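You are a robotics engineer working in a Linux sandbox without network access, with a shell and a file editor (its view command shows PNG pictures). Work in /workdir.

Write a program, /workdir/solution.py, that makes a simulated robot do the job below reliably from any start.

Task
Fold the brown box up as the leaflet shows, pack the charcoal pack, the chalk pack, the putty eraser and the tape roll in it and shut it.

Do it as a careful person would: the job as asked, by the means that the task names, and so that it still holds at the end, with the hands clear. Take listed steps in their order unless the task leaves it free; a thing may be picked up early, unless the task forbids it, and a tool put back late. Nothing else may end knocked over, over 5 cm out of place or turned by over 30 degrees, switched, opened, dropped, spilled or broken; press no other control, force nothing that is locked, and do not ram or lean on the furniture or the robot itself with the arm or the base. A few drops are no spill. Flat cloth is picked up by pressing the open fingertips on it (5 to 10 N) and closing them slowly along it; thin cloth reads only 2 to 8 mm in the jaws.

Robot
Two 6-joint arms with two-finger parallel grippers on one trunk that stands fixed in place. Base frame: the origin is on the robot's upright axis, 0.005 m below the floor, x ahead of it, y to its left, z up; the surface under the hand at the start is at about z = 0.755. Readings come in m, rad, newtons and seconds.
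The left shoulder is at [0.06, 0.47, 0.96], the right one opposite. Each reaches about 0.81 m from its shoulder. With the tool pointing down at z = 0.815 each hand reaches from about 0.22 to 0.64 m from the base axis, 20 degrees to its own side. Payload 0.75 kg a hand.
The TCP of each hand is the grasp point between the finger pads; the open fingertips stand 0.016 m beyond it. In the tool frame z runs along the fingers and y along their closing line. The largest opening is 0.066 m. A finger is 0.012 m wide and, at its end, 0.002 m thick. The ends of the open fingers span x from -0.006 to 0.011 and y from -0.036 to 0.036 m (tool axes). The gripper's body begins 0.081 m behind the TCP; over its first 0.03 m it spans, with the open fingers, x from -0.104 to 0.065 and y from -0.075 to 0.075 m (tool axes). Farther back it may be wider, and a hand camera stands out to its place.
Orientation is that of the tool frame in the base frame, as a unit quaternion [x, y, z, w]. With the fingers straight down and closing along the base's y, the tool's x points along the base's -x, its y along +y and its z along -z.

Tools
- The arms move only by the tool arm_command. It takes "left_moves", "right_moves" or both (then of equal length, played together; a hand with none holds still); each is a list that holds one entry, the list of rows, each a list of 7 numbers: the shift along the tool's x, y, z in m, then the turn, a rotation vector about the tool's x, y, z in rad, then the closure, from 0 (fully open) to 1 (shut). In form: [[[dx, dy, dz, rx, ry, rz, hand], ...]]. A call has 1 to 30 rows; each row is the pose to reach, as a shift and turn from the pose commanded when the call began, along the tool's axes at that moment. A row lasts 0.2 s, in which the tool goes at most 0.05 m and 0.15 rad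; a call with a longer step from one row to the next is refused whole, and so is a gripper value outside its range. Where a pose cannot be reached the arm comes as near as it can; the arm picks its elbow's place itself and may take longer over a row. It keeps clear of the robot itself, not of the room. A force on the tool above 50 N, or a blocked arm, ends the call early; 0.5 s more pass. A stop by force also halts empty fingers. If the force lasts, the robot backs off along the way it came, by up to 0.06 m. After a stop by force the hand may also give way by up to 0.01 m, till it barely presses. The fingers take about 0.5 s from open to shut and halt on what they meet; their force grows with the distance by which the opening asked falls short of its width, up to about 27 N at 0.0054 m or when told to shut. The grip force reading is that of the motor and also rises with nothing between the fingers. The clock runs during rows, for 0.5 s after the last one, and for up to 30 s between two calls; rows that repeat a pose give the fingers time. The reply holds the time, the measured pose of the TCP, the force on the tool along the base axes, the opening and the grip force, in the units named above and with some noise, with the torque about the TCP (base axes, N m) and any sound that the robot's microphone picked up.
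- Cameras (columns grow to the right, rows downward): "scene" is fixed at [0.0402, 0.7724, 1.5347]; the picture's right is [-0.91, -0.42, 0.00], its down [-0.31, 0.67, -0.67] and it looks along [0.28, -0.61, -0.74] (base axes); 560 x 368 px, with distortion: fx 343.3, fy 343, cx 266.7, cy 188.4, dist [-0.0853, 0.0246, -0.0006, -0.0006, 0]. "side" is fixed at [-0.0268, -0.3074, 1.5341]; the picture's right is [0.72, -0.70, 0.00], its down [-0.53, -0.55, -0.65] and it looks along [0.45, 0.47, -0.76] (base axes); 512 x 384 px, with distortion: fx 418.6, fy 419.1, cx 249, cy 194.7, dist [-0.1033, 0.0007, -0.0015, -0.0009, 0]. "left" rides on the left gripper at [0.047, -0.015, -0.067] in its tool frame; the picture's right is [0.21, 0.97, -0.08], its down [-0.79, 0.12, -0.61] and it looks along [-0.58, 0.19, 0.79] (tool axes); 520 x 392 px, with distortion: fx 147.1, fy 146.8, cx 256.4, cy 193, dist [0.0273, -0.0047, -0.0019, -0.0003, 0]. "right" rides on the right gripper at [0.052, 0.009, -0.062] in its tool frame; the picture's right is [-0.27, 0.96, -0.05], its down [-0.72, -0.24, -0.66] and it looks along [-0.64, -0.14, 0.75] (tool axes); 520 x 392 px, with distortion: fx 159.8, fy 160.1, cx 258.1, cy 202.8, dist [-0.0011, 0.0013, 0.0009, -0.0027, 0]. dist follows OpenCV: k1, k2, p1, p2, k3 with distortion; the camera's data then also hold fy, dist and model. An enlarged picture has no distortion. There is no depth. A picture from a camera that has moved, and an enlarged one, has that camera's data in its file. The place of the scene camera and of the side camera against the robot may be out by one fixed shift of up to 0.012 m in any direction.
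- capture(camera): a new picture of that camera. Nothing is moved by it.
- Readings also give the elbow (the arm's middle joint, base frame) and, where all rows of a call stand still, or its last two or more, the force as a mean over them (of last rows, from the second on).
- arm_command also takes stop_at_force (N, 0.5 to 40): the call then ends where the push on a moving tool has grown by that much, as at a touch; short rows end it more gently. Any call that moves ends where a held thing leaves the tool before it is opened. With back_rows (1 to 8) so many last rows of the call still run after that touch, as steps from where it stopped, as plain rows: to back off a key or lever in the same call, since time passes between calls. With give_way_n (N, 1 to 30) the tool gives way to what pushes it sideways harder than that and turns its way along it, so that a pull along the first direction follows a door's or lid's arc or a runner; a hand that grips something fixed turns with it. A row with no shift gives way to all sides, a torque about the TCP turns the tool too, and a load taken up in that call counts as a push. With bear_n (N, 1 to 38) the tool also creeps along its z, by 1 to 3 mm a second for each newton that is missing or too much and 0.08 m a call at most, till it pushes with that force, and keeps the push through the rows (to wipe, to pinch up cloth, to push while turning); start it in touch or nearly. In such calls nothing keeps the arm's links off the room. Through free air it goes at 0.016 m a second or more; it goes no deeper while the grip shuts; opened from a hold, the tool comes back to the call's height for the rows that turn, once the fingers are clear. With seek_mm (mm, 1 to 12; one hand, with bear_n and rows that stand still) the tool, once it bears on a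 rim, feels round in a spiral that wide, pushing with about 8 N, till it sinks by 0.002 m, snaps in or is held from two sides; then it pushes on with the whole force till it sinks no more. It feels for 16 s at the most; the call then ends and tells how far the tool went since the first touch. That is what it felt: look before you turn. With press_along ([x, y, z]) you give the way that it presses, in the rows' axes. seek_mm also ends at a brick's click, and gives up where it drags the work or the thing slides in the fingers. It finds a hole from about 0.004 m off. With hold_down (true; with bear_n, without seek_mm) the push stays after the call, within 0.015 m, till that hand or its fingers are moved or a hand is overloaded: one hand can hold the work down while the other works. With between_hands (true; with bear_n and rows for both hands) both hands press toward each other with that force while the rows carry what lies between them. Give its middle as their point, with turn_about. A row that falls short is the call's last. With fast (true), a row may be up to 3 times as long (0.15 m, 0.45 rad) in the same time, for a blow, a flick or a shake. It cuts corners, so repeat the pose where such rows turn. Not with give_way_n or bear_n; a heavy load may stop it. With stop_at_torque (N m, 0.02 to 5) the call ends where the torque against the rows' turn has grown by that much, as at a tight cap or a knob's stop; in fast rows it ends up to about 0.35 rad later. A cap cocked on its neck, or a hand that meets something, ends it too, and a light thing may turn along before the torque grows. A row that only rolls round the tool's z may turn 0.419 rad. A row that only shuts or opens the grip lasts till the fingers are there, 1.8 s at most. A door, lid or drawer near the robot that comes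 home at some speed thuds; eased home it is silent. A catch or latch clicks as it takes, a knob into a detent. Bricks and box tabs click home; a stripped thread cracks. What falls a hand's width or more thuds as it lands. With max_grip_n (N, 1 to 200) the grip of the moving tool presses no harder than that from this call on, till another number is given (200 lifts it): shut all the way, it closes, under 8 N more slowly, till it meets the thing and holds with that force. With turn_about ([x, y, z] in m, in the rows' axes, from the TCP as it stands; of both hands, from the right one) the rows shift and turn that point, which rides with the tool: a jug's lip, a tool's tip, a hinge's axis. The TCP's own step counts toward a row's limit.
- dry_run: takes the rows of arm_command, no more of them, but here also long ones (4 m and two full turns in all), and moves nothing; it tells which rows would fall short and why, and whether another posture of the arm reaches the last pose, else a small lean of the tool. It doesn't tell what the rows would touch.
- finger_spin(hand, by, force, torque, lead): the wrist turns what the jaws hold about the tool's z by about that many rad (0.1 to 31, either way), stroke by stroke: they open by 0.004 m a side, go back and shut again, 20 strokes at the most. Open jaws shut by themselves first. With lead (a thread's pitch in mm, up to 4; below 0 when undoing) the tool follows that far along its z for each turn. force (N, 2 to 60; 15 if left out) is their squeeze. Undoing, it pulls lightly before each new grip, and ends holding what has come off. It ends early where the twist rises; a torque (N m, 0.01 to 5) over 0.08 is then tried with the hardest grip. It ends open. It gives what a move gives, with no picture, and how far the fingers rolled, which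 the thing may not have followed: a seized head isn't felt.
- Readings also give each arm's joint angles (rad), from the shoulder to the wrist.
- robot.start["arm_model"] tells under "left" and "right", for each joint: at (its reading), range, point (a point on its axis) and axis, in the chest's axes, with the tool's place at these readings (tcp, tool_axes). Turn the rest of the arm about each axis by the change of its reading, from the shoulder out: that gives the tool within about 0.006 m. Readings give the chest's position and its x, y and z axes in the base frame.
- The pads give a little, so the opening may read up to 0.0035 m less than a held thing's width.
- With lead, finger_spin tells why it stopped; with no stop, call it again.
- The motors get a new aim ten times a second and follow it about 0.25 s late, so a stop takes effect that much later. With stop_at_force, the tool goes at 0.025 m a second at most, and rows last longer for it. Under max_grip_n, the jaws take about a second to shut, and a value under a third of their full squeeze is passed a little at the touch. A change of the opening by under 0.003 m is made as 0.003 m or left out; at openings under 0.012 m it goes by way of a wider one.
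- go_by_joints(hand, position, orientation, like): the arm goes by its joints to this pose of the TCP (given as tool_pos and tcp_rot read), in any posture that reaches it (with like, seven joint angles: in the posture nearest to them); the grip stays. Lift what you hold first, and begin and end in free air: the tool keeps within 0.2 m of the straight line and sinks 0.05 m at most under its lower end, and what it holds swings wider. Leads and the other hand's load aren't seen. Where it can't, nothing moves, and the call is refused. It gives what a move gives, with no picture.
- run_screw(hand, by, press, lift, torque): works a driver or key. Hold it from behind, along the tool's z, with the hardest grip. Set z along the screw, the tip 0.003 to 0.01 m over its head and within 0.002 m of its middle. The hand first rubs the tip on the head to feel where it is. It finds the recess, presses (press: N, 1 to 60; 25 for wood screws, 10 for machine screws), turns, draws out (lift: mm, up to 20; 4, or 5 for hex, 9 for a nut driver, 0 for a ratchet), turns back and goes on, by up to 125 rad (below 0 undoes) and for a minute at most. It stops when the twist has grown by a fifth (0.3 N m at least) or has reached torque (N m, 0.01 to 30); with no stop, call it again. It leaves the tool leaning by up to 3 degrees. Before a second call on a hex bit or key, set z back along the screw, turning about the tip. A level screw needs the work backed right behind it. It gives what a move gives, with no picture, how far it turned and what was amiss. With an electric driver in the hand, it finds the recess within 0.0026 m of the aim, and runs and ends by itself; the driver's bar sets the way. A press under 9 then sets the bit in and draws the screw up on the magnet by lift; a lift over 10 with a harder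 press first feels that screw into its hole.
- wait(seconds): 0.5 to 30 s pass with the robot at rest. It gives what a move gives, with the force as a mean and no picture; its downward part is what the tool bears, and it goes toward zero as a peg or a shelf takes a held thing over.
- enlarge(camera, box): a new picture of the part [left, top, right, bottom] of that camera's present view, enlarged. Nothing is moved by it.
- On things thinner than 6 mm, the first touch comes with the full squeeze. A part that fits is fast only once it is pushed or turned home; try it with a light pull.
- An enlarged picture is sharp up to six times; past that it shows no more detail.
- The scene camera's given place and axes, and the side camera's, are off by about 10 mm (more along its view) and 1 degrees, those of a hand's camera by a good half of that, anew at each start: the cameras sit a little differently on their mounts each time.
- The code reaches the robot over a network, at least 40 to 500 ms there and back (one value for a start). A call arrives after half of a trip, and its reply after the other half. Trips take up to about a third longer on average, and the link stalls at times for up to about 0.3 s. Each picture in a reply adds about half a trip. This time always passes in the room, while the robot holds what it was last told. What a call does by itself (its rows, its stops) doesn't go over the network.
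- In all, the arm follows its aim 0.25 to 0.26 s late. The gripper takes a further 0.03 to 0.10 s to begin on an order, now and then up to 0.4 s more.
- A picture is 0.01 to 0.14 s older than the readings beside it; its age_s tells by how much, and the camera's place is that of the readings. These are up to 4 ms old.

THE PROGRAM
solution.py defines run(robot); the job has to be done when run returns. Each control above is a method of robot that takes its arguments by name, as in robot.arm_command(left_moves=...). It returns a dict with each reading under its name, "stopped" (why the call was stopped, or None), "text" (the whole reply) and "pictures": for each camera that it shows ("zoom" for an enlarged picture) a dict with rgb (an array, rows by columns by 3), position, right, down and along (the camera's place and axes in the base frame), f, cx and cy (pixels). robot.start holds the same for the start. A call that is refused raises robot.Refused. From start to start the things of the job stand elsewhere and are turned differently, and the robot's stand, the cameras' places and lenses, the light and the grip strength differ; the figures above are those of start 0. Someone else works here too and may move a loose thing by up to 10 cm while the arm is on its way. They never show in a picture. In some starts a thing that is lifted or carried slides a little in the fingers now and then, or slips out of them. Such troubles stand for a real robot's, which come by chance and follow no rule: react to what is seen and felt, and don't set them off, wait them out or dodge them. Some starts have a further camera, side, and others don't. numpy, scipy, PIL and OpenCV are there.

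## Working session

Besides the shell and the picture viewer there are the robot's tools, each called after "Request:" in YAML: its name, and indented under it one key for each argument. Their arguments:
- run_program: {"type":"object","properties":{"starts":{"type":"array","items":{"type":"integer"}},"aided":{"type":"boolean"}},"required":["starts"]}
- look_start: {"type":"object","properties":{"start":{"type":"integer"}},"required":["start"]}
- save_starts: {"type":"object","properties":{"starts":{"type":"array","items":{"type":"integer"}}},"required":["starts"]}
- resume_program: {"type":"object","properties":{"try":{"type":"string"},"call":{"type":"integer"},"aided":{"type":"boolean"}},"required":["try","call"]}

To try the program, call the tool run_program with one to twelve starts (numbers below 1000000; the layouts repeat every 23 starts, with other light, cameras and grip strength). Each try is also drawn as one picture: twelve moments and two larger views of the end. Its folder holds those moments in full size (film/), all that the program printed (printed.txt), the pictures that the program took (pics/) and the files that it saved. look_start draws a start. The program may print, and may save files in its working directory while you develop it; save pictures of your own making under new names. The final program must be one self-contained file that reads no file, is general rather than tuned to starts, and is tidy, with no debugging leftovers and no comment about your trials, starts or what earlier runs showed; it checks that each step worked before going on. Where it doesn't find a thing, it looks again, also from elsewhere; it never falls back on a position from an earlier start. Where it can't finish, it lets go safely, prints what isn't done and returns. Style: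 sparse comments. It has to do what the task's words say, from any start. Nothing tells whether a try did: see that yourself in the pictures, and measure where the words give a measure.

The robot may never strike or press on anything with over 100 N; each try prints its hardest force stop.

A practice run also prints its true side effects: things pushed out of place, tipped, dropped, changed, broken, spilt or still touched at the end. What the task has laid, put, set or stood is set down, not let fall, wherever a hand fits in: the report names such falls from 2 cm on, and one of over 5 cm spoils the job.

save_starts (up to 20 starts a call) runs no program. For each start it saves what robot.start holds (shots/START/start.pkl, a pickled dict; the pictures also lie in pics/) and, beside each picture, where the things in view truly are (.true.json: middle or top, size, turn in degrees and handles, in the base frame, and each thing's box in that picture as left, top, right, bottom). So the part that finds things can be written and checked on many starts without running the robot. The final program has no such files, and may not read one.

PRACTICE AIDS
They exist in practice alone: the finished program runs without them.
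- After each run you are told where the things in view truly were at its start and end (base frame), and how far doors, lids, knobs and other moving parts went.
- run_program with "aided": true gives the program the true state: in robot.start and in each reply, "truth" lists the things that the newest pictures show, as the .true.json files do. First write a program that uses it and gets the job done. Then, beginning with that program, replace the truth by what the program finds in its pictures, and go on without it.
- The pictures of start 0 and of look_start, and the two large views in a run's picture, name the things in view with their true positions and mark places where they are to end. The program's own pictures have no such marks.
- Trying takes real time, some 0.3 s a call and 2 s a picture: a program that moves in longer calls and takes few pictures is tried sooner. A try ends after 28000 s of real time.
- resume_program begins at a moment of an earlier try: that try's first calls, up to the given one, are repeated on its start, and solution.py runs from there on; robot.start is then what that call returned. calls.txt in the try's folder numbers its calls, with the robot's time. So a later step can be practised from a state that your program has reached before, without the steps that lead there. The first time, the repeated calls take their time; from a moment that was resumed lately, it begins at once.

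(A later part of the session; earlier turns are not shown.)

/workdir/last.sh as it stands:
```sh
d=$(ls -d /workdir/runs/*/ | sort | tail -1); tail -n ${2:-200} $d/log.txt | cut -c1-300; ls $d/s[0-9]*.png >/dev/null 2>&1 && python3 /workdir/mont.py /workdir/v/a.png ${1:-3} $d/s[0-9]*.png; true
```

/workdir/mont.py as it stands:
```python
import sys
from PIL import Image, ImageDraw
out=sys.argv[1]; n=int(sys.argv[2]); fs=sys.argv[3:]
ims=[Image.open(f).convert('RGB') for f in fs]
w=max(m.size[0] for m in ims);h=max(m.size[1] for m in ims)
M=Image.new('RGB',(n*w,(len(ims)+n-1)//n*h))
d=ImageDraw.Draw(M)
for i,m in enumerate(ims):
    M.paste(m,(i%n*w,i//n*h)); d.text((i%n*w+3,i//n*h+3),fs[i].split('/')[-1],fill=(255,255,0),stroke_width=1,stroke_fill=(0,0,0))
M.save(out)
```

```bash
cd /workdir; ./last.sh 3
```

```text
#52 --- lean 20 touch w-4 [-138.3,-11.2,-0.2] F[-11,16,10] o65.9 box [424,54,745] -11 t0 
#53 a0 [-20,7,-12,-5,-11,2] [-136.7,-11.3,-0.3] F[-22,17,12] o65.9 box [424,54,745] -11 t0 
#54 a10 [-15,-6,-2,-18,-12,7] [-135.4,-11.6,1.7] F[-10,4,-8] o65.9 box [425,53,745] -12 t0 s-=2
#55 a15 [-17,-12,0,-14,-12,0] [-135.2,-11.8,2.6] F[-8,2,-12] o65.9 box [425,52,745] -12 t0 s-=4
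#56 a20 [-17,-11,-3,-16,-8,3] [-134.9,-11.5,5.1] F[-8,0,-12] o65.9 box [425,52,745] -12 t0 s-=7
#57 a25 [-17,-14,-2,-20,-9,4] [-134.6,-11.5,6.5] F[-8,1,-13] o65.9 box [425,52,745] -12 t0 s-=8
#58 a30 [-18,-15,-4,-20,-9,2] [-134.2,-11.5,8.2] F[-9,1,-15] o65.9 box [425,52,745] -12 t0 s-=11
#59 a40 [2,0,4,-11,-10,8] [-118.9,-9.2,22.4] F[0,-2,-8] o65.9 box [428,51,745] -13 t0 
#60 back [-143.0,-9.4,20.2] F[11,-14,-8] o65.9 box [428,51,745] -13 t0 
#68 --- lean 20 touch w-2 [-137.6,-10.9,-0.3] F[-7,7,8] o65.9 box [428,51,745] -13 t0 
#69 a0 [-24,8,-10,-22,-26,29] [-136.9,-11.1,-0.4] F[-31,23,17] o66.2 box [428,51,745] -13 t0 
#70 a10 [-15,-5,-6,-21,-12,12] [-132.7,-10.7,0.2] F[-10,2,-6] o65.9 box [431,49,745] -13 t0 
#71 a15 [-16,-10,-8,-17,-6,6] [-132.7,-10.7,0.2] F[-11,3,-10] o65.9 box [431,49,745] -13 t0 
#72 a20 [-15,-14,-7,-17,-4,9] [-132.0,-10.4,1.1] F[-11,4,-12] o65.9 box [432,48,745] -14 t0 s-=2
#73 a25 [-16,-16,-5,-20,-8,11] [-131.5,-10.5,3.0] F[-11,4,-13] o65.9 box [432,48,745] -14 t0 s-=4
#74 a30 [-17,-17,-5,-18,-10,9] [-130.7,-10.2,4.8] F[-12,4,-12] o65.9 box [433,48,745] -14 t0 s-=7
#75 a40 [-14,-20,-7,-17,-7,10] [-127.0,-9.0,7.6] F[-10,4,-13] o65.9 box [436,46,745] -15 t0 s-=10
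#76 a50 [-15,-22,-8,-22,-9,13] [-125.2,-8.7,9.8] F[-12,2,-14] o65.9 box [437,46,745] -15 t0 s-=13
#77 a60 [-17,-20,-5,-18,-18,13] [-120.5,-8.8,14.6] F[-21,14,-2] o65.9 box [440,44,745] -15 t0 s-=19
CHECKPOINT up call 78
#79 125,8 [2,-10,3,-6,0,6] [-125.5,-9.0,3.8] F[5,-6,3] o65.9 box [441,44,745] -15 t0 s-=6
#80 105,22 [3,-9,13,-10,-8,14] [-103.7,-10.2,20.7] F[-10,12,1] o65.9 box [441,44,745] -15 t0 s-=6
#81 93,22 [1,-2,7,-8,-4,9] [-92.3,-10.9,22.5] F[-13,12,2] o65.9 box [441,44,745] -15 t0 s-=6
#82 100,22 [1,-4,6,0,-1,2] [-98.6,-10.4,21.6] F[14,-15,-5] o65.9 box [441,44,745] -15 t0 s-=6
#83 110,15 [-2,-1,3,5,-2,-8] [-109.6,-11.1,15.5] F[12,-14,-7] o65.9 box [441,44,745] -15 t0 s-=6
#84 130,8 [2,-5,8,-4,-1,6] [-128.3,-11.1,7.7] F[11,-13,-7] o65.9 box [441,44,745] -15 t0 s-=6
#85 93,22 [0,-5,13,-6,-10,12] [-91.8,-11.2,22.7] F[-12,13,3] o65.9 box [441,44,745] -15 t0 s-=6
#86 78,22 [0,-2,10,-5,-10,12] [-77.2,-10.7,23.2] F[-13,13,2] o65.9 box [441,44,745] -15 t0 s-=6
#87 110,15 [-1,-3,7,5,-5,-1] [-108.5,-10.5,15.4] F[13,-13,-6] o65.9 box [441,44,745] -15 t0 s-=6
#88 130,8 [0,-1,5,-2,-4,4] [-129.3,-10.5,8.4] F[12,-14,-8] o65.9 box [440,44,745] -15 t0 s-=6
#89 93,22 [-1,-3,11,-5,-10,10] [-92.2,-11.2,23.3] F[-12,13,3] o65.9 box [440,44,745] -15 t0 s-=6
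#90 78,22 [-2,-4,11,-2,-13,5] [-77.8,-10.8,22.8] F[-12,12,4] o65.9 box [440,44,745] -15 t0 s-=6
#91 66,16 [-2,-3,11,-2,-13,5] [-65.8,-10.7,16.8] F[-14,13,3] o65.9 box [440,44,745] -15 t0 s-=6
#92 93,22 [1,1,1,-2,1,4] [-92.3,-10.5,22.9] F[13,-15,-6] o65.9 box [440,44,745] -15 t0 s-=6
#93 130,8 [0,2,0,4,3,-1] [-129.1,-10.6,9.0] F[12,-13,-8] o65.9 box [440,44,745] -15 t0 s-=6
#94 130,8 [-1,2,-2,10,5,-6] [-129.0,-10.5,8.8] F[12,-13,-7] o65.9 box [440,44,745] -15 t0 s-=6
#95  [-129.0,-10.5,8.8] F[12,-13,-7] o65.9 box [440,44,745] -15 t0 s-=6
```

View /workdir/v/a.png

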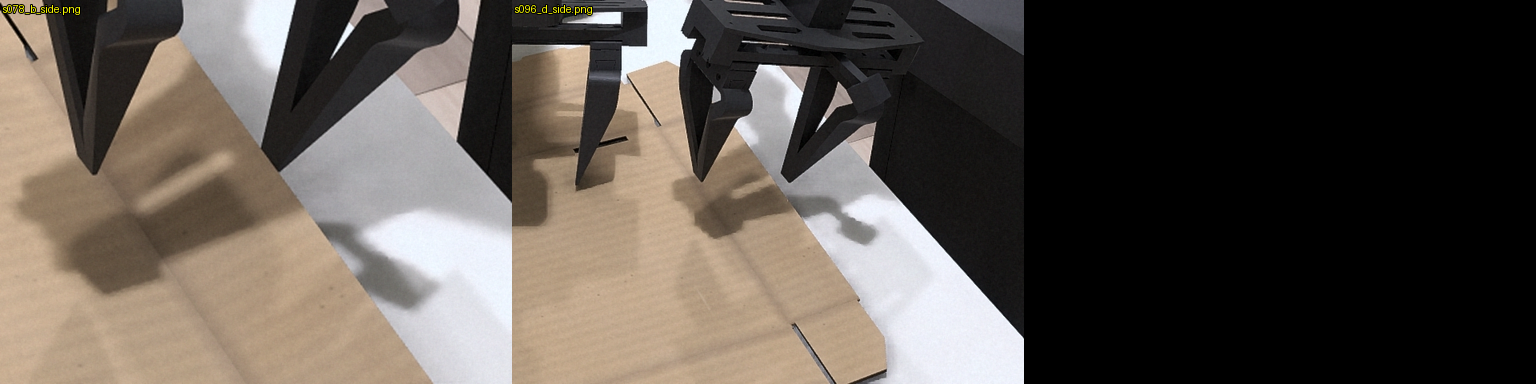

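```bash
cd /workdir && ls -la . src runs && cat build.py last.sh
```

```text
.:
total 6468
drwxr-xr-x  8 agent agent    4096 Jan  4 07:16 .
drwxr-xr-x 22 root  root     4096 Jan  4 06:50 ..
-rw-r--r--  1 agent agent    1381 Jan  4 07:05 a1.py
-rw-r--r--  1 agent agent    1134 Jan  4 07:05 a2.py
-rw-r--r--  1 agent agent    2365 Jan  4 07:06 a3.py
-rw-r--r--  1 agent agent    2569 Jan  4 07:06 a4.py
-rw-r--r--  1 agent agent     890 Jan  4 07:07 a5.py
-rw-r--r--  1 agent agent     980 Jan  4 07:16 a6.py
-rw-r--r--  1 agent agent     482 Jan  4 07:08 build.py
-rw-r--r--  1 agent agent    1139 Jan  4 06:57 d2.py
-rw-r--r--  1 agent agent     438 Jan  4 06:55 dump.py
-rw-r--r--  1 agent agent 6492233 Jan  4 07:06 fits.pkl
-rwxr-xr-x  1 agent agent     198 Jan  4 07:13 last.sh
-rw-r--r--  1 agent agent     439 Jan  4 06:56 mont.py
drwxr-xr-x  2 agent agent    4096 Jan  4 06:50 pics
-rw-r--r--  1 agent agent     654 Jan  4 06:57 rect.py
drwxr-xr-x 11 agent agent    4096 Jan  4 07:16 runs
drwxr-xr-x 22 agent agent    4096 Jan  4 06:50 shots
-rw-r--r--  1 agent agent   36993 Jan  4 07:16 solution.py
drwxr-xr-x  2 agent agent    4096 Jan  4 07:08 src
drwxr-xr-x  3 agent agent    4096 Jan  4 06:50 start0
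drwxr-xr-x  2 agent agent    4096 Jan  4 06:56 v

runs:
total 44
drwxr-xr-x 11 agent agent 4096 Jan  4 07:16 .
drwxr-xr-x  8 agent agent 4096 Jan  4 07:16 ..
drwxr-xr-x  4 agent agent 4096 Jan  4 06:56 002_start1
drwxr-xr-x  4 agent agent 4096 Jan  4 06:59 003_start2
drwxr-xr-x  4 agent agent 4096 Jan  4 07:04 004_start18
drwxr-xr-x  4 agent agent 4096 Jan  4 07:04 004_start2
drwxr-xr-x  4 agent agent 4096 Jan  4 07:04 004_start8
drwxr-xr-x  4 agent agent 4096 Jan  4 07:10 005_start2
drwxr-xr-x  4 agent agent 4096 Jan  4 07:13 006_start2
drwxr-xr-x  4 agent agent 4096 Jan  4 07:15 007_start2
drwxr-xr-x  4 agent agent 4096 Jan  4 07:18 008_start2

src:
total 56
drwxr-xr-x 2 agent agent 4096 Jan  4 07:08 .
drwxr-xr-x 8 agent agent 4096 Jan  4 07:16 ..
-rw-r--r-- 1 agent agent 7382 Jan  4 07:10 arm.py
-rw-r--r-- 1 agent agent 8162 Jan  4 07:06 box.py
-rw-r--r-- 1 agent agent 4700 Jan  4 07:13 dev.py
-rw-r--r-- 1 agent agent 2091 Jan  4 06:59 e1.py
-rw-r--r-- 1 agent agent 1369 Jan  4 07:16 e2.py
-rw-r--r-- 1 agent agent 1665 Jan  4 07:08 job.py
-rw-r--r-- 1 agent agent 3175 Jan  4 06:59 kin.py
-rw-r--r-- 1 agent agent 6931 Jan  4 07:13 see.py
import sys,glob
# build.py exp.py [checkpoint file]
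parts=['kin','box','arm','see','job']
import os
parts=[l.strip() for l in open('src/ORDER')] if os.path.exists('src/ORDER') else parts
s=''.join(open(f'src/{p}.py').read() for p in parts)
if len(sys.argv)>1:
    s+=open('src/dev.py').read()
    s+='\nCHECK=%r\n'%(open(glob.glob(sys.argv[2])[0]).read() if len(sys.argv)>2 else None)
    s+=open(sys.argv[1]).read()
open('solution.py','w').write(s)
compile(s,'solution.py','exec')
d=$(ls -d /workdir/runs/*/ | sort | tail -1); tail -n ${2:-200} $d/log.txt | cut -c1-300; ls $d/s[0-9]*.png >/dev/null 2>&1 && python3 /workdir/mont.py /workdir/v/a.png ${1:-3} $d/s[0-9]*.png; true
```

```bash
cd /workdir && cat src/kin.py src/box.py
```

```text
import math

import cv2
import numpy as np
from scipy import ndimage
from scipy.optimize import least_squares
from scipy.spatial.transform import Rotation

MM = 1e-3
DEG = math.pi / 180
EX, EY, EZ = np.eye(3)


def unit(v):
    return np.asarray(v, float) / np.linalg.norm(v)


def rot(vector):
    return cv2.Rodrigues(np.asarray(vector, float).reshape(3, 1))[0]


def rotvec(R):
    return Rotation.from_matrix(R).as_rotvec()


def pose(R=None, p=(0, 0, 0)):
    T = np.eye(4)
    if R is not None:
        T[:3, :3] = R
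    T[:3, 3] = p
    return T


def inv(T):
    return pose(T[:3, :3].T, -T[:3, :3].T @ T[:3, 3])


def apply(T, points):
    return np.asarray(points, float) @ T[:3, :3].T + T[:3, 3]


def turn_about(point, vector):
    R = rot(vector)
    return pose(R, point - R @ point)


def wrap(angle, period=2 * math.pi):
    return (angle + period / 2) % period - period / 2


def blend(A, B, s):
    return pose(A[:3, :3] @ rot(s * rotvec(A[:3, :3].T @ B[:3, :3])), (1 - s) * A[:3, 3] + s * B[:3, 3])


class Kinematics:
    UPPER, CRANK, FORE, HAND = 0.305853, 0.195953, 0.3, 0.199744
    TOOL = np.array([[0., 0, 1], [0, 1, 0], [-1, 0, 0]])

    def __init__(self, model, chest):
        self.shoulder = np.round(np.add(model['point'][1], chest), 3)
        self.sense = model['axis'][0][2]
        self.low, self.high = np.delete(np.array(model['range']), 2, 0).T

    def chain(self, q):
        s = self.sense
        waist = rot(EZ * s * q[0])
        elbow = self.shoulder + waist @ rot(EY * (q[1] + self.CRANK)) @ EZ * self.UPPER
        fore = waist @ rot(EY * (q[1] + q[2] - math.pi / 2)) @ rot(EX * s * q[3])
        wrist = elbow + fore[:, 0] * self.FORE
        hand = fore @ rot(EY * q[4]) @ rot(EX * s * q[5])
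        axes = np.array([s * EZ, waist[:, 1], waist[:, 1], s * fore[:, 0], fore[:, 1], s * hand[:, 0]])
        points = np.array([self.shoulder, self.shoulder, elbow, wrist, wrist, wrist])
        return pose(hand @ self.TOOL, wrist + hand[:, 0] * self.HAND), axes, points

    def forward(self, q):
        return self.chain(q)[0]

    def jacobian(self, q):
        T, axes, points = self.chain(q)
        return np.vstack([np.cross(axes, T[:3, 3] - points).T, axes.T])

    def inverse(self, T):
        s = self.sense
        d = T[:3, 3] - T[:3, 2] * self.HAND - self.shoulder
        span = np.linalg.norm(d)
        a, b = self.UPPER, self.FORE
        if not 0.05 < span < a + b - 1e-4:
            return None
        heading = math.atan2(d[1], d[0])
        upper = math.atan2(math.hypot(d[0], d[1]), d[2]) - math.acos((a * a + span ** 2 - b * b) / (2 * a * span))
        bend = math.acos((span ** 2 - a * a - b * b) / (2 * a * b))
        W = (rot(EZ * heading) @ rot(EY * (upper + bend - math.pi / 2))).T @ T[:3, :3] @ self.TOOL.T
        return np.array([s * heading, upper - self.CRANK, bend + self.CRANK, s * math.atan2(W[1, 0], -W[2, 0]),
                         math.acos(np.clip(W[0, 0], -1, 1)), s * math.atan2(W[0, 1], W[0, 2])])

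    def margin(self, T):
        q = self.inverse(T)
        return -1.0 if q is None else min((q - self.low).min(), (self.high - q).min(), q[2] - self.CRANK - 0.15, q[4] - 0.15)


class Camera:
    def __init__(self, picture):
        self.rgb = np.ascontiguousarray(picture['rgb'], np.uint8)
        u, _, vt = np.linalg.svd(np.c_[picture['right'], picture['down'], picture['along']])
        self.T = pose(u @ vt, picture['position'])
        self.focal = np.array([picture['f'], picture.get('fy', picture['f'])], float)
        self.centre = np.array([picture['cx'], picture['cy']], float)
        self.dist = np.array(picture.get('dist', np.zeros(5)), float)
        r = np.linspace(0, 2.5, 251)
        slope = np.gradient(r * (1 + self.dist[0] * r ** 2 + self.dist[1] * r ** 4 + self.dist[4] * r ** 6), r)
        self.limit = r[np.argmax(np.r_[slope[:-1] < 0.55, True])] ** 2
        self.log = np.log(cv2.GaussianBlur(self.rgb.astype(np.float32), (0, 0), 0.8) + 25)

    def project(self, points, T=None):
        T = self.T if T is None else T
        d = (np.asarray(points, float) - T[:3, 3]) @ T[:3, :3]
        depth = np.maximum(d[..., 2], 1e-4)
        x, y = d[..., 0] / depth, d[..., 1] / depth
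        k1, k2, p1, p2, k3 = self.dist
        r2 = x * x + y * y
        c = np.minimum(r2, self.limit)
        gain = 1 + c * (k1 + c * (k2 + c * k3)) + np.minimum(r2 - c, 1)
        fade = c / np.maximum(r2, 1e-12)
        return np.stack([x * gain + fade * (2 * p1 * x * y + p2 * (r2 + 2 * x * x)),
                         y * gain + fade * (p1 * (r2 + 2 * y * y) + 2 * p2 * x * y)], -1) * self.focal + self.centre

    def rays(self, px):
        K = np.array([[self.focal[0], 0, self.centre[0]], [0, self.focal[1], self.centre[1]], [0, 0, 1]])
        xy = cv2.undistortPoints(np.asarray(px, float).reshape(-1, 1, 2), K, self.dist).reshape(-1, 2)
        return np.c_[xy, np.ones(len(xy))] @ self.T[:3, :3].T

    def inside(self, px, border=2):
        h, w = self.rgb.shape[:2]
        return (px[..., 0] > border) & (px[..., 1] > border) & (px[..., 0] < w - 1 - border) & (px[..., 1] < h - 1 - border)


def sample(image, px):
    flat = np.clip(px.reshape(-1, px.shape[-2], 2), -1e4, 1e4).astype(np.float32)
    out = cv2.remap(image, flat[..., 0], flat[..., 1], cv2.INTER_LINEAR, borderMode=cv2.BORDER_REPLICATE)
    return out.reshape(px.shape[:-1] + image.shape[2:])


def mirrored(half):
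    return half + [(-u, v) for u, v in half[::-1]]


def die_cut():
    """Panels of the blank in mm: parent, a point on the crease, its axis, outline. u runs across, v toward the lid."""
    panels = {
        'base': (None, (0, 0), EX, mirrored([(91.5, -96.5), (91.5, 96.5)])),
        'front': ('base', (0, -96.5), -EX, mirrored([(93, -141.5), (93, -96.5)])),
        'top': ('front', (0, -141.5), -EX, mirrored([(89, -148.5), (89, -141.5)])),
        'inner': ('top', (0, -148.5), -EX, mirrored([(33.5, -192), (35.5, -195), (65, -195), (67, -192), (86, -192), (89, -148.5)])),
        'back': ('base', (0, 96.5), EX, mirrored([(91.5, 96.5), (91.5, 141.5)])),
        'lid': ('back', (0, 141.5), EX, mirrored([(87.5, 141.5), (87.5, 324)])),
        'flap': ('lid', (0, 324), EX, mirrored([(81.5, 324), (70, 360)])),
    }
    for s in (-1, 1):
        for name, parent, point, axis, outline in (
                ('side', 'base', (91.5, 0), -s * EY, [(91.5, -93.3), (136.5, -93.3), (136.5, 93.3), (91.5, 93.3)]),
                ('front ear', ('side', s), (114, -93.3), -EX, [(95, -151.5), (125, -151.5), (134.5, -131), (134.5, -93.3), (95, -93.3)]),
                ('back ear', ('side', s), (114, 93.3), EX, [(95, 93.3), (134.5, 93.3), (134.5, 125), (124.5, 145), (95, 145)]),
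                ('wing', 'lid', (87.5, 230), -s * EY, [(87.5, 147.5), (96.5, 150), (105.5, 157.5), (114.5, 170), (123.5, 187.5), (123.5, 303), (87.5, 317)])):
            panels[name, s] = (parent, (s * point[0], point[1]), axis, [(s * u, v) for u, v in outline][::s])
    return {k: (p, np.r_[c, 0] * MM, a, np.array(o) * MM) for k, (p, c, a, o) in panels.items()}


PANELS = die_cut()
NAMES = list(PANELS)
HALF_CARD = 1.5 * MM
CHART_ORIGIN, CHART_STEP = np.array([-0.16, -0.22]), 0.25 * MM


def panel_chart():
    chart = np.zeros((2400, 1280), np.uint8)
    for i, name in enumerate(NAMES):
        cv2.fillPoly(chart, [np.round((PANELS[name][3] - CHART_ORIGIN) / CHART_STEP).astype(np.int32)], i + 1)
    return chart


CHART = panel_chart()


def panel_at(uv):
    i = np.clip(np.round((uv - CHART_ORIGIN) / CHART_STEP), 0, [1279, 2399]).astype(int)
    return CHART[i[..., 1], i[..., 0]].astype(int) - 1


def cut_edges(spacing=2.5 * MM):
    rows = []
    slots = [(0, np.array([(u - 18.5, -92), (u - 18.5, -87), (u + 18.5, -87), (u + 18.5, -92)]) * MM) for u in (-50.3, 50.3)]
    k = 0
    for i, outline in [(i, PANELS[n][3]) for i, n in enumerate(NAMES)] + slots:
        for a, b in zip(outline, np.roll(outline, -1, 0)):
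            along = unit(b - a)
            out = np.array([along[1], -along[0]])
            n = int(np.linalg.norm(b - a) / spacing)
            k += 1
            for p in a + np.outer((np.arange(n) + 0.5) / max(n, 1), b - a):
                if panel_at(p + 0.8 * MM * out) < 0 or outline is not PANELS[NAMES[i]][3]:
                    rows.append([i, *p, 0, *out, 0, *along, 0, k, panel_at(p + 6 * MM * out) >= 0])
    rows = np.array(rows)
    return rows[:, 0].astype(int), rows[:, 1:4], rows[:, 4:7], rows[:, 7:10], rows[:, 10].astype(int), rows[:, 11] > 0


EDGE_PANEL, EDGE_POINT, EDGE_OUT, EDGE_ALONG, EDGE_ID, EDGE_SLIT = cut_edges()


class Box:
    """Pose of the base panel and the angle of each crease in degrees."""

    def __init__(self, T, angles=None):
        self.T = T
        self.angles = dict.fromkeys(NAMES, 0.0) | (angles or {})

    def bent(self, angles):
        return Box(self.T, self.angles | angles)

    def frames(self):
        out = {None: self.T}
        for name, (parent, point, axis, _) in PANELS.items():
            out[name] = out[parent] @ turn_about(point, axis * self.angles[name] * DEG)
        return np.array([out[n] for n in NAMES])

    def point(self, name, u, v, w=0):
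        return apply(self.frames()[NAMES.index(name)], np.array([u, v, w]) * MM)

    def crossings(self, eye, points, frames, level=0.0):
        """Per panel, where the line from the eye through each point meets it: 1 at the point, inf for a miss."""
        R = frames[:, :3, :3]
        origin = np.einsum('pi,pij->pj', eye - frames[:, :3, 3], R)[:, None]
        way = (points - eye) @ R
        t = (level - origin[..., 2]) / np.where(np.abs(way[..., 2]) < 1e-9, 1e-9, way[..., 2])
        hit = panel_at(origin[..., :2] + t[..., None] * way[..., :2]) == np.arange(len(R))[:, None]
        return np.where(hit & (t > 0), t, np.inf)

    def contour(self, cam, T=None):
        """Visible points of the cut edges: index, place on the blank, pixel, outward normal, and if card lies behind."""
        T = cam.T if T is None else T
        eye, frames = T[:3, 3], self.frames()
        R = frames[EDGE_PANEL, :3, :3]
        P = np.einsum('nij,nj->ni', R, EDGE_POINT) + frames[EDGE_PANEL, :3, 3]
        out, along = np.einsum('nij,nj->ni', R, EDGE_OUT), np.einsum('nij,nj->ni', R, EDGE_ALONG)
        across = np.cross(P - eye, along)
        across /= np.linalg.norm(across, axis=1)[:, None] + 1e-12
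        across *= np.where(np.sum(across * out, 1) < 0, -1, 1)[:, None]
        face = np.sign(np.sum(across * R[:, :, 2], 1)) * HALF_CARD
        P = P + R[:, :, 2] * face[:, None]
        px = cam.project(P, T)
        keep = np.flatnonzero(cam.inside(px, 6) & ((P - eye) @ T[:3, 2] > 0.02))
        probe = P[keep] + 0.7 * MM * across[keep]
        t = np.minimum(self.crossings(eye, probe, frames, HALF_CARD), self.crossings(eye, probe, frames, -HALF_CARD))
        t[EDGE_PANEL[keep], np.arange(len(keep))] = np.inf
        t = t.min(0)
        keep, backed = keep[t > 1], np.isfinite(t[t > 1])
        tangent = cam.project(P[keep] + 1e-4 * along[keep], T) - px[keep]
        normal = tangent[:, ::-1] * [1, -1] / (np.linalg.norm(tangent, axis=1)[:, None] + 1e-12)
        normal *= np.sign(np.sum(normal * (cam.project(P[keep] + 1e-4 * across[keep], T) - px[keep]), 1))[:, None]
        return keep, EDGE_POINT[keep] + np.outer(face[keep], EZ), px[keep], normal, backed
```

```bash
cd /workdir && cat src/arm.py src/job.py src/dev.py
```

```text
class Trouble(Exception):
    pass


class OutOfReach(Trouble):
    pass


def small(x):
    return pose(rot(x[3:6]), x[:3])


FULL_GAP = 65.9 * MM
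TIP = np.array([2.5, 0, 16]) * MM


class Arm:
    """Plans in true poses. Sag and friction of the soft joints are fed forward."""
    SAG = np.array([0, 3.15, 1.8, 17, 12, 0]) * 1e-3
    DRY = np.array([2.9, 9.5, 8, 3.4, 4.6, 4.2]) * 1e-3
    LOADED = np.array([0, 1.4, 0, 0, 0, 0]) * 1e-3
    STIFFNESS = np.array([43, 265, 227, 78, 37, 10.4])

    def __init__(self, name, start):
        self.name = name
        self.kin = Kinematics(start['arm_model'][name], start['chest position'])
        self.offsets, self.mount = np.zeros(6), np.zeros(6)
        self.way, self.trim = np.zeros(6), np.zeros(6)
        self.shoulder_bias, self.preload = np.zeros(2), np.zeros(6)
        self.command = self.aim = None
        self.take(start)
        self.gap = self.opening

    def take(self, reply):
        n = self.name
        self.read = pose(Rotation.from_quat(reply[n + '_tcp_rot']).as_matrix(), reply[n + '_tool_pos'])
        self.q = np.delete(reply[n + '_joint angles'], 2)
        self.opening = reply[n + '_opening']
        self.force = np.array(reply[n + '_ft_force'])

    def correction(self, q):
        return self.kin.forward(q + self.offsets) @ inv(self.kin.forward(q))

    @property
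    def tool(self):
        return self.correction(self.q) @ self.read

    @property
    def goal(self):
        return self.kin.forward(self.aim)

    def gravity(self, q):
        T, axes, points = self.kin.chain(q)
        torque = np.zeros(6)
        for mass, p, n in ((0.79, 0.3 * points[1] + 0.7 * points[2], 2), (0.73, 0.38 * points[2] + 0.62 * points[3], 3),
                           (0.75, points[3] + 0.075 * T[:3, 2], 6)):
            torque[:n] += np.sum(np.cross(p - points[:n], -9.81 * mass * EZ) * axes[:n], 1)
        return torque

    def solve(self, T):
        if self.kin.margin(T) <= 0:
            raise OutOfReach(f'the {self.name} hand cannot reach {np.round(T[:3, 3], 3)}')
        return self.kin.inverse(T)

    def step_to(self, q):
        self.way = np.clip(self.way + (q - self.aim) / 0.0006, -1, 1)
        self.aim = q
        g = self.gravity(q)
        lag = self.SAG * g - self.way * (self.DRY + self.LOADED * np.abs(g))
        lag[1] += self.shoulder_bias @ [1, self.way[1]]
        T = self.kin.forward(q - self.offsets - lag + self.preload)
        return pose(rot(self.trim[3:]) @ T[:3, :3], T[:3, 3] + self.trim[:3])

    def error(self):
        goal, tool = self.goal, self.tool
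        return np.r_[goal[:3, 3] - tool[:3, 3], rotvec(goal[:3, :3] @ tool[:3, :3].T)]


class Rig:
    def __init__(self, robot):
        self.robot = robot
        self.left, self.right = Arm('left', robot.start), Arm('right', robot.start)
        self.arms = {'left': self.left, 'right': self.right}
        self.heard = ''

    def take(self, reply):
        for arm in self.arms.values():
            arm.take(reply)
        self.heard += reply['text']

    def anchor(self, arm, T):
        reply = self.robot.go_by_joints(hand=arm.name, position=T[:3, 3].tolist(),
                                        orientation=Rotation.from_matrix(T[:3, :3]).as_quat().tolist())
        self.take(reply)
        arm.command, arm.aim = T, arm.q + arm.offsets
        arm.way, arm.trim = np.zeros(6), np.zeros(6)

    def play(self, tracks):
        """tracks: per arm, equally many (joint angles, finger gap)."""
        rows = {arm: [] for arm in tracks}
        last = {arm: arm.command for arm in tracks}
        for steps in zip(*tracks.values()):
            aims = {arm: (arm.step_to(q), gap) for arm, (q, gap) in zip(tracks, steps)}
            moves = [inv(last[arm]) @ T for arm, (T, _) in aims.items()]
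            n = 1 + int(max(max(np.linalg.norm(D[:3, 3]) / 0.048, np.linalg.norm(rotvec(D[:3, :3])) / 0.145) for D in moves))
            for arm, (T, gap) in aims.items():
                rows[arm] += [(blend(last[arm], T, (i + 1) / n), gap) for i in range(n)]
                last[arm] = T
        total = len(next(iter(rows.values())))
        for part in np.array_split(np.arange(total), -(-total // 30)):
            moves = {}
            for arm in tracks:
                steps = [(inv(arm.command) @ rows[arm][i][0], rows[arm][i][1]) for i in part]
                moves[arm.name + '_moves'] = [[[*D[:3, 3].tolist(), *rotvec(D[:3, :3]).tolist(), float(np.clip(1 - gap / FULL_GAP, 0, 1))]
                                               for D, gap in steps]]
                arm.command, arm.gap = rows[arm][part[-1]]
            reply = self.robot.arm_command(**moves)
            self.take(reply)
            if reply['stopped']:
                raise Trouble(reply['stopped'])

    def line(self, arm, poses, gap=None, step=10 * MM, rest=0):
        track, A, now = [], arm.goal, arm.gap
        arm.preload = np.zeros(6)
        gaps = gap if np.ndim(gap) else [arm.gap if gap is None else gap] * len(poses)
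        for B, g in zip(poses, gaps):
            D = inv(A) @ B
            n = 1 + int(max(np.linalg.norm(D[:3, 3]) / step, np.linalg.norm(rotvec(D[:3, :3])) / min(0.12, 15 * step)))
            track += [(arm.solve(blend(A, B, (i + 1) / n)), now + (g - now) * (i + 1) / n) for i in range(n)]
            A, now = B, g
        return track + track[-1:] * rest

    def move(self, arm, poses, gap=None, step=10 * MM, rest=0):
        self.play({arm: self.line(arm, poses, gap, step, rest)})

    def swing(self, arm, T, gap=None):
        q0, q1 = arm.aim, arm.solve(T)
        n = 1 + int(max(np.linalg.norm(q1 - q0) / 0.13, np.linalg.norm(T[:3, 3] - arm.goal[:3, 3]) / 0.035))
        arm.trim[:] = 0
        self.play({arm: [(q0 + (q1 - q0) * (i + 1) / n, arm.gap if gap is None else gap) for i in range(n)]})
        if abs(q1[1] - q0[1]) > 0.05:
            miss = -arm.error()[2] / arm.kin.jacobian(arm.q)[2, 1]
            arm.shoulder_bias += 0.2 * np.clip(miss, -0.008, 0.008) * np.array([1, arm.way[1]])

    def nudge(self, arm, twist):
        J = arm.kin.jacobian(arm.aim)
        dq = J.T @ np.linalg.solve(J @ J.T + 1e-5 * np.eye(6), twist)
        arm.way = np.clip(arm.way + dq / 0.0006, -1, 1)
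        arm.trim += twist
        self.play({arm: [(arm.aim, arm.gap)] * 2})

    def settle(self, arm, tolerance=0.8 * MM, axes=(1, 1, 1), tries=3):
        for _ in range(tries):
            e = arm.error()[:3] * axes
            if np.abs(e).max() < tolerance:
                break
            self.nudge(arm, np.r_[np.clip(e, -0.01, 0.01), 0, 0, 0])

    def press(self, arm, force):
        """Stays where the hand is and leans on what it touches with this force."""
        arm.aim, arm.trim = arm.kin.inverse(arm.tool), np.zeros(6)
        torque = arm.kin.jacobian(arm.aim).T @ np.r_[force, np.cross(arm.goal[:3, :3] @ TIP, force)]
        arm.preload = torque / arm.STIFFNESS
        arm.way = np.clip(arm.preload / 0.002, -1, 1)
        self.play({arm: [(arm.aim, arm.gap)] * 2})


def hand_pose(tip, closing, lean=(0, 0, 0), finger=0, gap=0.0):
    """Tool pose with a fingertip (0: their middle) at tip. The jaws close along closing; the wrist leans toward lean by its length."""
    y = unit([closing[0], closing[1], 0])
    R = rot(np.cross(EZ, lean)) @ np.c_[np.cross(y, -EZ), y, -EZ]
    return pose(R, tip - R @ (TIP + EY * finger * gap / 2))


class Job:
    def __init__(self, robot):
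        self.rig = Rig(robot)
        self.fixed = {n: View(p, shift=np.zeros(6)) for n, p in robot.start['pictures'].items() if n in ('scene', 'side')}
        self.box = None

    def snapshot(self, arm):
        return View(self.rig.robot.capture(camera=arm.name)['pictures'][arm.name], arm)

    def at(self, u, v, w=0):
        return apply(self.box.T, np.array([u, v, w]) * MM)

    def way(self, u, v, w=0):
        return self.box.T[:3, :3] @ [u, v, w]

    def survey(self):
        rig = self.rig
        views = list(self.fixed.values())
        for arm, stations in ((rig.left, ((0, 100, 150, 0, 0, 0), (-20, 120, 110, -80, 0, 30), (0, 0, 110, -90, -30, 0), (-30, -40, 120, -30, 0, -30),
                                          (0, 40, 110, 30, 20, 10), (-20, 130, 110, 80, -30, -10), (0, -60, 120, 60, -10, 30))),
                              (rig.right, ((-40, -200, 140, 0, -20, -20), (0, -180, 110, 60, -35, 0), (-60, -150, 110, 120, 0, -35), (-20, -220, 140, 90, 0, 0)))):
            for u, v, w, turn, lu, lv in stations:
                T = hand_pose(self.at(u, v, w), rot(EZ * turn * DEG) @ self.way(0, 1), self.way(lu, lv) * DEG)
                while arm.kin.margin(T) < 0.15:
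                    T[:2, 3] += 0.01 * unit((arm.kin.shoulder - T[:3, 3])[:2])
                rig.swing(arm, T, FULL_GAP)
                print(arm.error()*1000)
                views.append(self.snapshot(arm))
            self.park(arm)
        calibrate(views, self.box)
        return views

    def park(self, arm):
        self.rig.swing(arm, hand_pose(arm.kin.shoulder + [0.27, 0.05 * arm.kin.sense, 0.1], EY))

import pickle, base64, zlib, io, os, re
from PIL import Image
np.set_printoptions(suppress=True, linewidth=200, precision=1)
import builtins
def print(*a):
    with open('log.txt', 'a') as f: builtins.print(*a, file=f)
def tip(J, a, f=-1): return apply(inv(J.box.T) @ a.tool, TIP + EY * f * a.opening / 2) * 1000
def brief(J, a, tag='', f=-1):
    print(f"#{J.rig.robot.n} {tag} {tip(J,a,f).round(1).tolist()} F{(J.box.T[:3,:3].T@a.force).round().astype(int).tolist()} o{a.opening*1000:.1f} {J.rig.robot.state()}".replace(', ', ','))
SHORT = {'left side': ('side', -1), 'right side': ('side', 1), 'left front ear': ('front ear', -1), 'right front ear': ('front ear', 1),
         'front wall': 'front', 'wall top': 'top', 'inner wall': 'inner', 'left back ear': ('back ear', -1), 'right back ear': ('back ear', 1),
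         'back wall': 'back', 'lid': 'lid', 'left lid wing': ('wing', -1), 'right lid wing': ('wing', 1), 'lid flap': 'flap'}
def abbr(k):
    return k if isinstance(k, str) else ''.join(w[0] for w in k[0].split()) + '-+'[k[1] > 0]
def fmt(angles):
    return ' '.join(f'{abbr(k)}={v:.0f}' for k, v in angles.items() if abs(v) > 1.5)
class Spy:
    def __init__(s, robot):
        s.r = robot; s.start = robot.start; s.Refused = robot.Refused; s.n = 0; s.th = {}; s.ang = {}; s.fresh = {}; s.k = 0; s.take(robot.start)
    def take(s, r):
        s.fresh = {}
        for t in r.get('truth', []):
            s.th[t['name']] = t
            if 'moves' in t and t['name'][10:] in SHORT: s.ang[SHORT[t['name'][10:]]] = s.fresh[SHORT[t['name'][10:]]] = t['now']
    def box(s):
        b = s.th['brown box']; return Box(pose(rot(EZ * b['yaw'] * DEG), b['centre']), dict(s.ang))
    def state(s):
        b = s.th.get('brown box')
        if not b: return ''
        return f"box {[round(x*1000) for x in b['centre']]} {b['yaw']:.0f} t{b['tilt']} " + fmt({k: s.fresh[k] for k in NAMES if k in s.fresh})
    def __getattr__(s, name):
        def f(**k):
            s.n += 1
            r = getattr(s.r, name)(**k); s.take(r)
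            odd = [l for l in r['text'].split('\n') if not re.match(r'(left_|right_|chest|time_s|taken|left joints|right joints|[\d.]+ times|every row)', l)]
            if odd: print(f'  #{s.n} !', ' | '.join(odd)[:300])
            return r
        return f
def note(J, tag=''):
    r = J.rig
    o = ' '.join(f"{a.name[0]}: e{(J.box.T[:3,:3].T@a.error()[:3]*1000).round().astype(int).tolist()} fz{a.force[2]:.0f} o{a.opening*1000:.1f}" for a in r.arms.values() if a.aim is not None and a.tool[2,3]<J.box.T[2,3]+0.29)
    print(f'#{r.robot.n} {tag} {o} | {r.robot.state()}'.replace(', ', ','))
def snap(J, tag, P=None, half=0.16, cams=('scene', 'side')):
    spy = J.rig.robot
    for cam in cams:
        if cam in ('left', 'right'):
            p = spy.capture(camera=cam)['pictures'][cam]
        elif cam in J.fixed:
            c = J.fixed[cam]; Q = J.box.T[:3, 3] + 0.03 * EZ if P is None else P
            x, y = c.project(Q); h = half / np.linalg.norm(Q - c.T[:3, 3]) * c.focal[0]
            H, W = c.rgb.shape[:2]
            p = spy.enlarge(camera=cam, box=[max(0, int(x - h)), max(0, int(y - h * .7)), min(W, int(x + h)), min(H, int(y + h * .7))])['pictures']['zoom']
        else: continue
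        Image.fromarray(p['rgb']).save(f's{spy.n:03d}_{tag}_{cam}.png')
def checkpoint(J, tag):
    spy = J.rig.robot; J.rig.robot = None; J.rig.heard = ''
    import copy
    K = copy.deepcopy(J); J.rig.robot = spy
    for c in K.fixed.values():
        for a, v in list(vars(c).items()):
            if isinstance(v, np.ndarray) and v.size > 1e4: setattr(c, a, np.zeros(v.shape[:2] + (0,)))
    open(f'ck_{tag}.txt', 'w').write(base64.b64encode(zlib.compress(pickle.dumps(Packer.pack(K)))).decode() + f' {spy.n}')
    print(f'CHECKPOINT {tag} call {spy.n}')
class Packer:
    @staticmethod
    def pack(o):
        f = io.BytesIO()
        class P(pickle.Pickler):
            def persistent_id(s, x):
                return x.__name__ if isinstance(x, type) and globals().get(x.__name__) is x and x.__module__ == Packer.__module__ else None
        P(f).dump(o); return f.getvalue()
    @staticmethod
    def unpack(b):
        class U(pickle.Unpickler):
            def persistent_load(s, n): return globals()[n]
        return U(io.BytesIO(b)).load()
def restore(spy):
    b, n = CHECK.split()
    J = Packer.unpack(pickle.loads(zlib.decompress(base64.b64decode(b)))); J.rig.robot = spy; spy.n = int(n)
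    return J
def overlay(view, box, name):
    im = view.rgb.copy()
    _, _, px, _, bk = box.contour(view)
    for p, b in zip(px, bk): im[int(round(p[1])), int(round(p[0]))] = (255, 0, 255) if b else (0, 255, 0)
    Image.fromarray(im).save(name)
```

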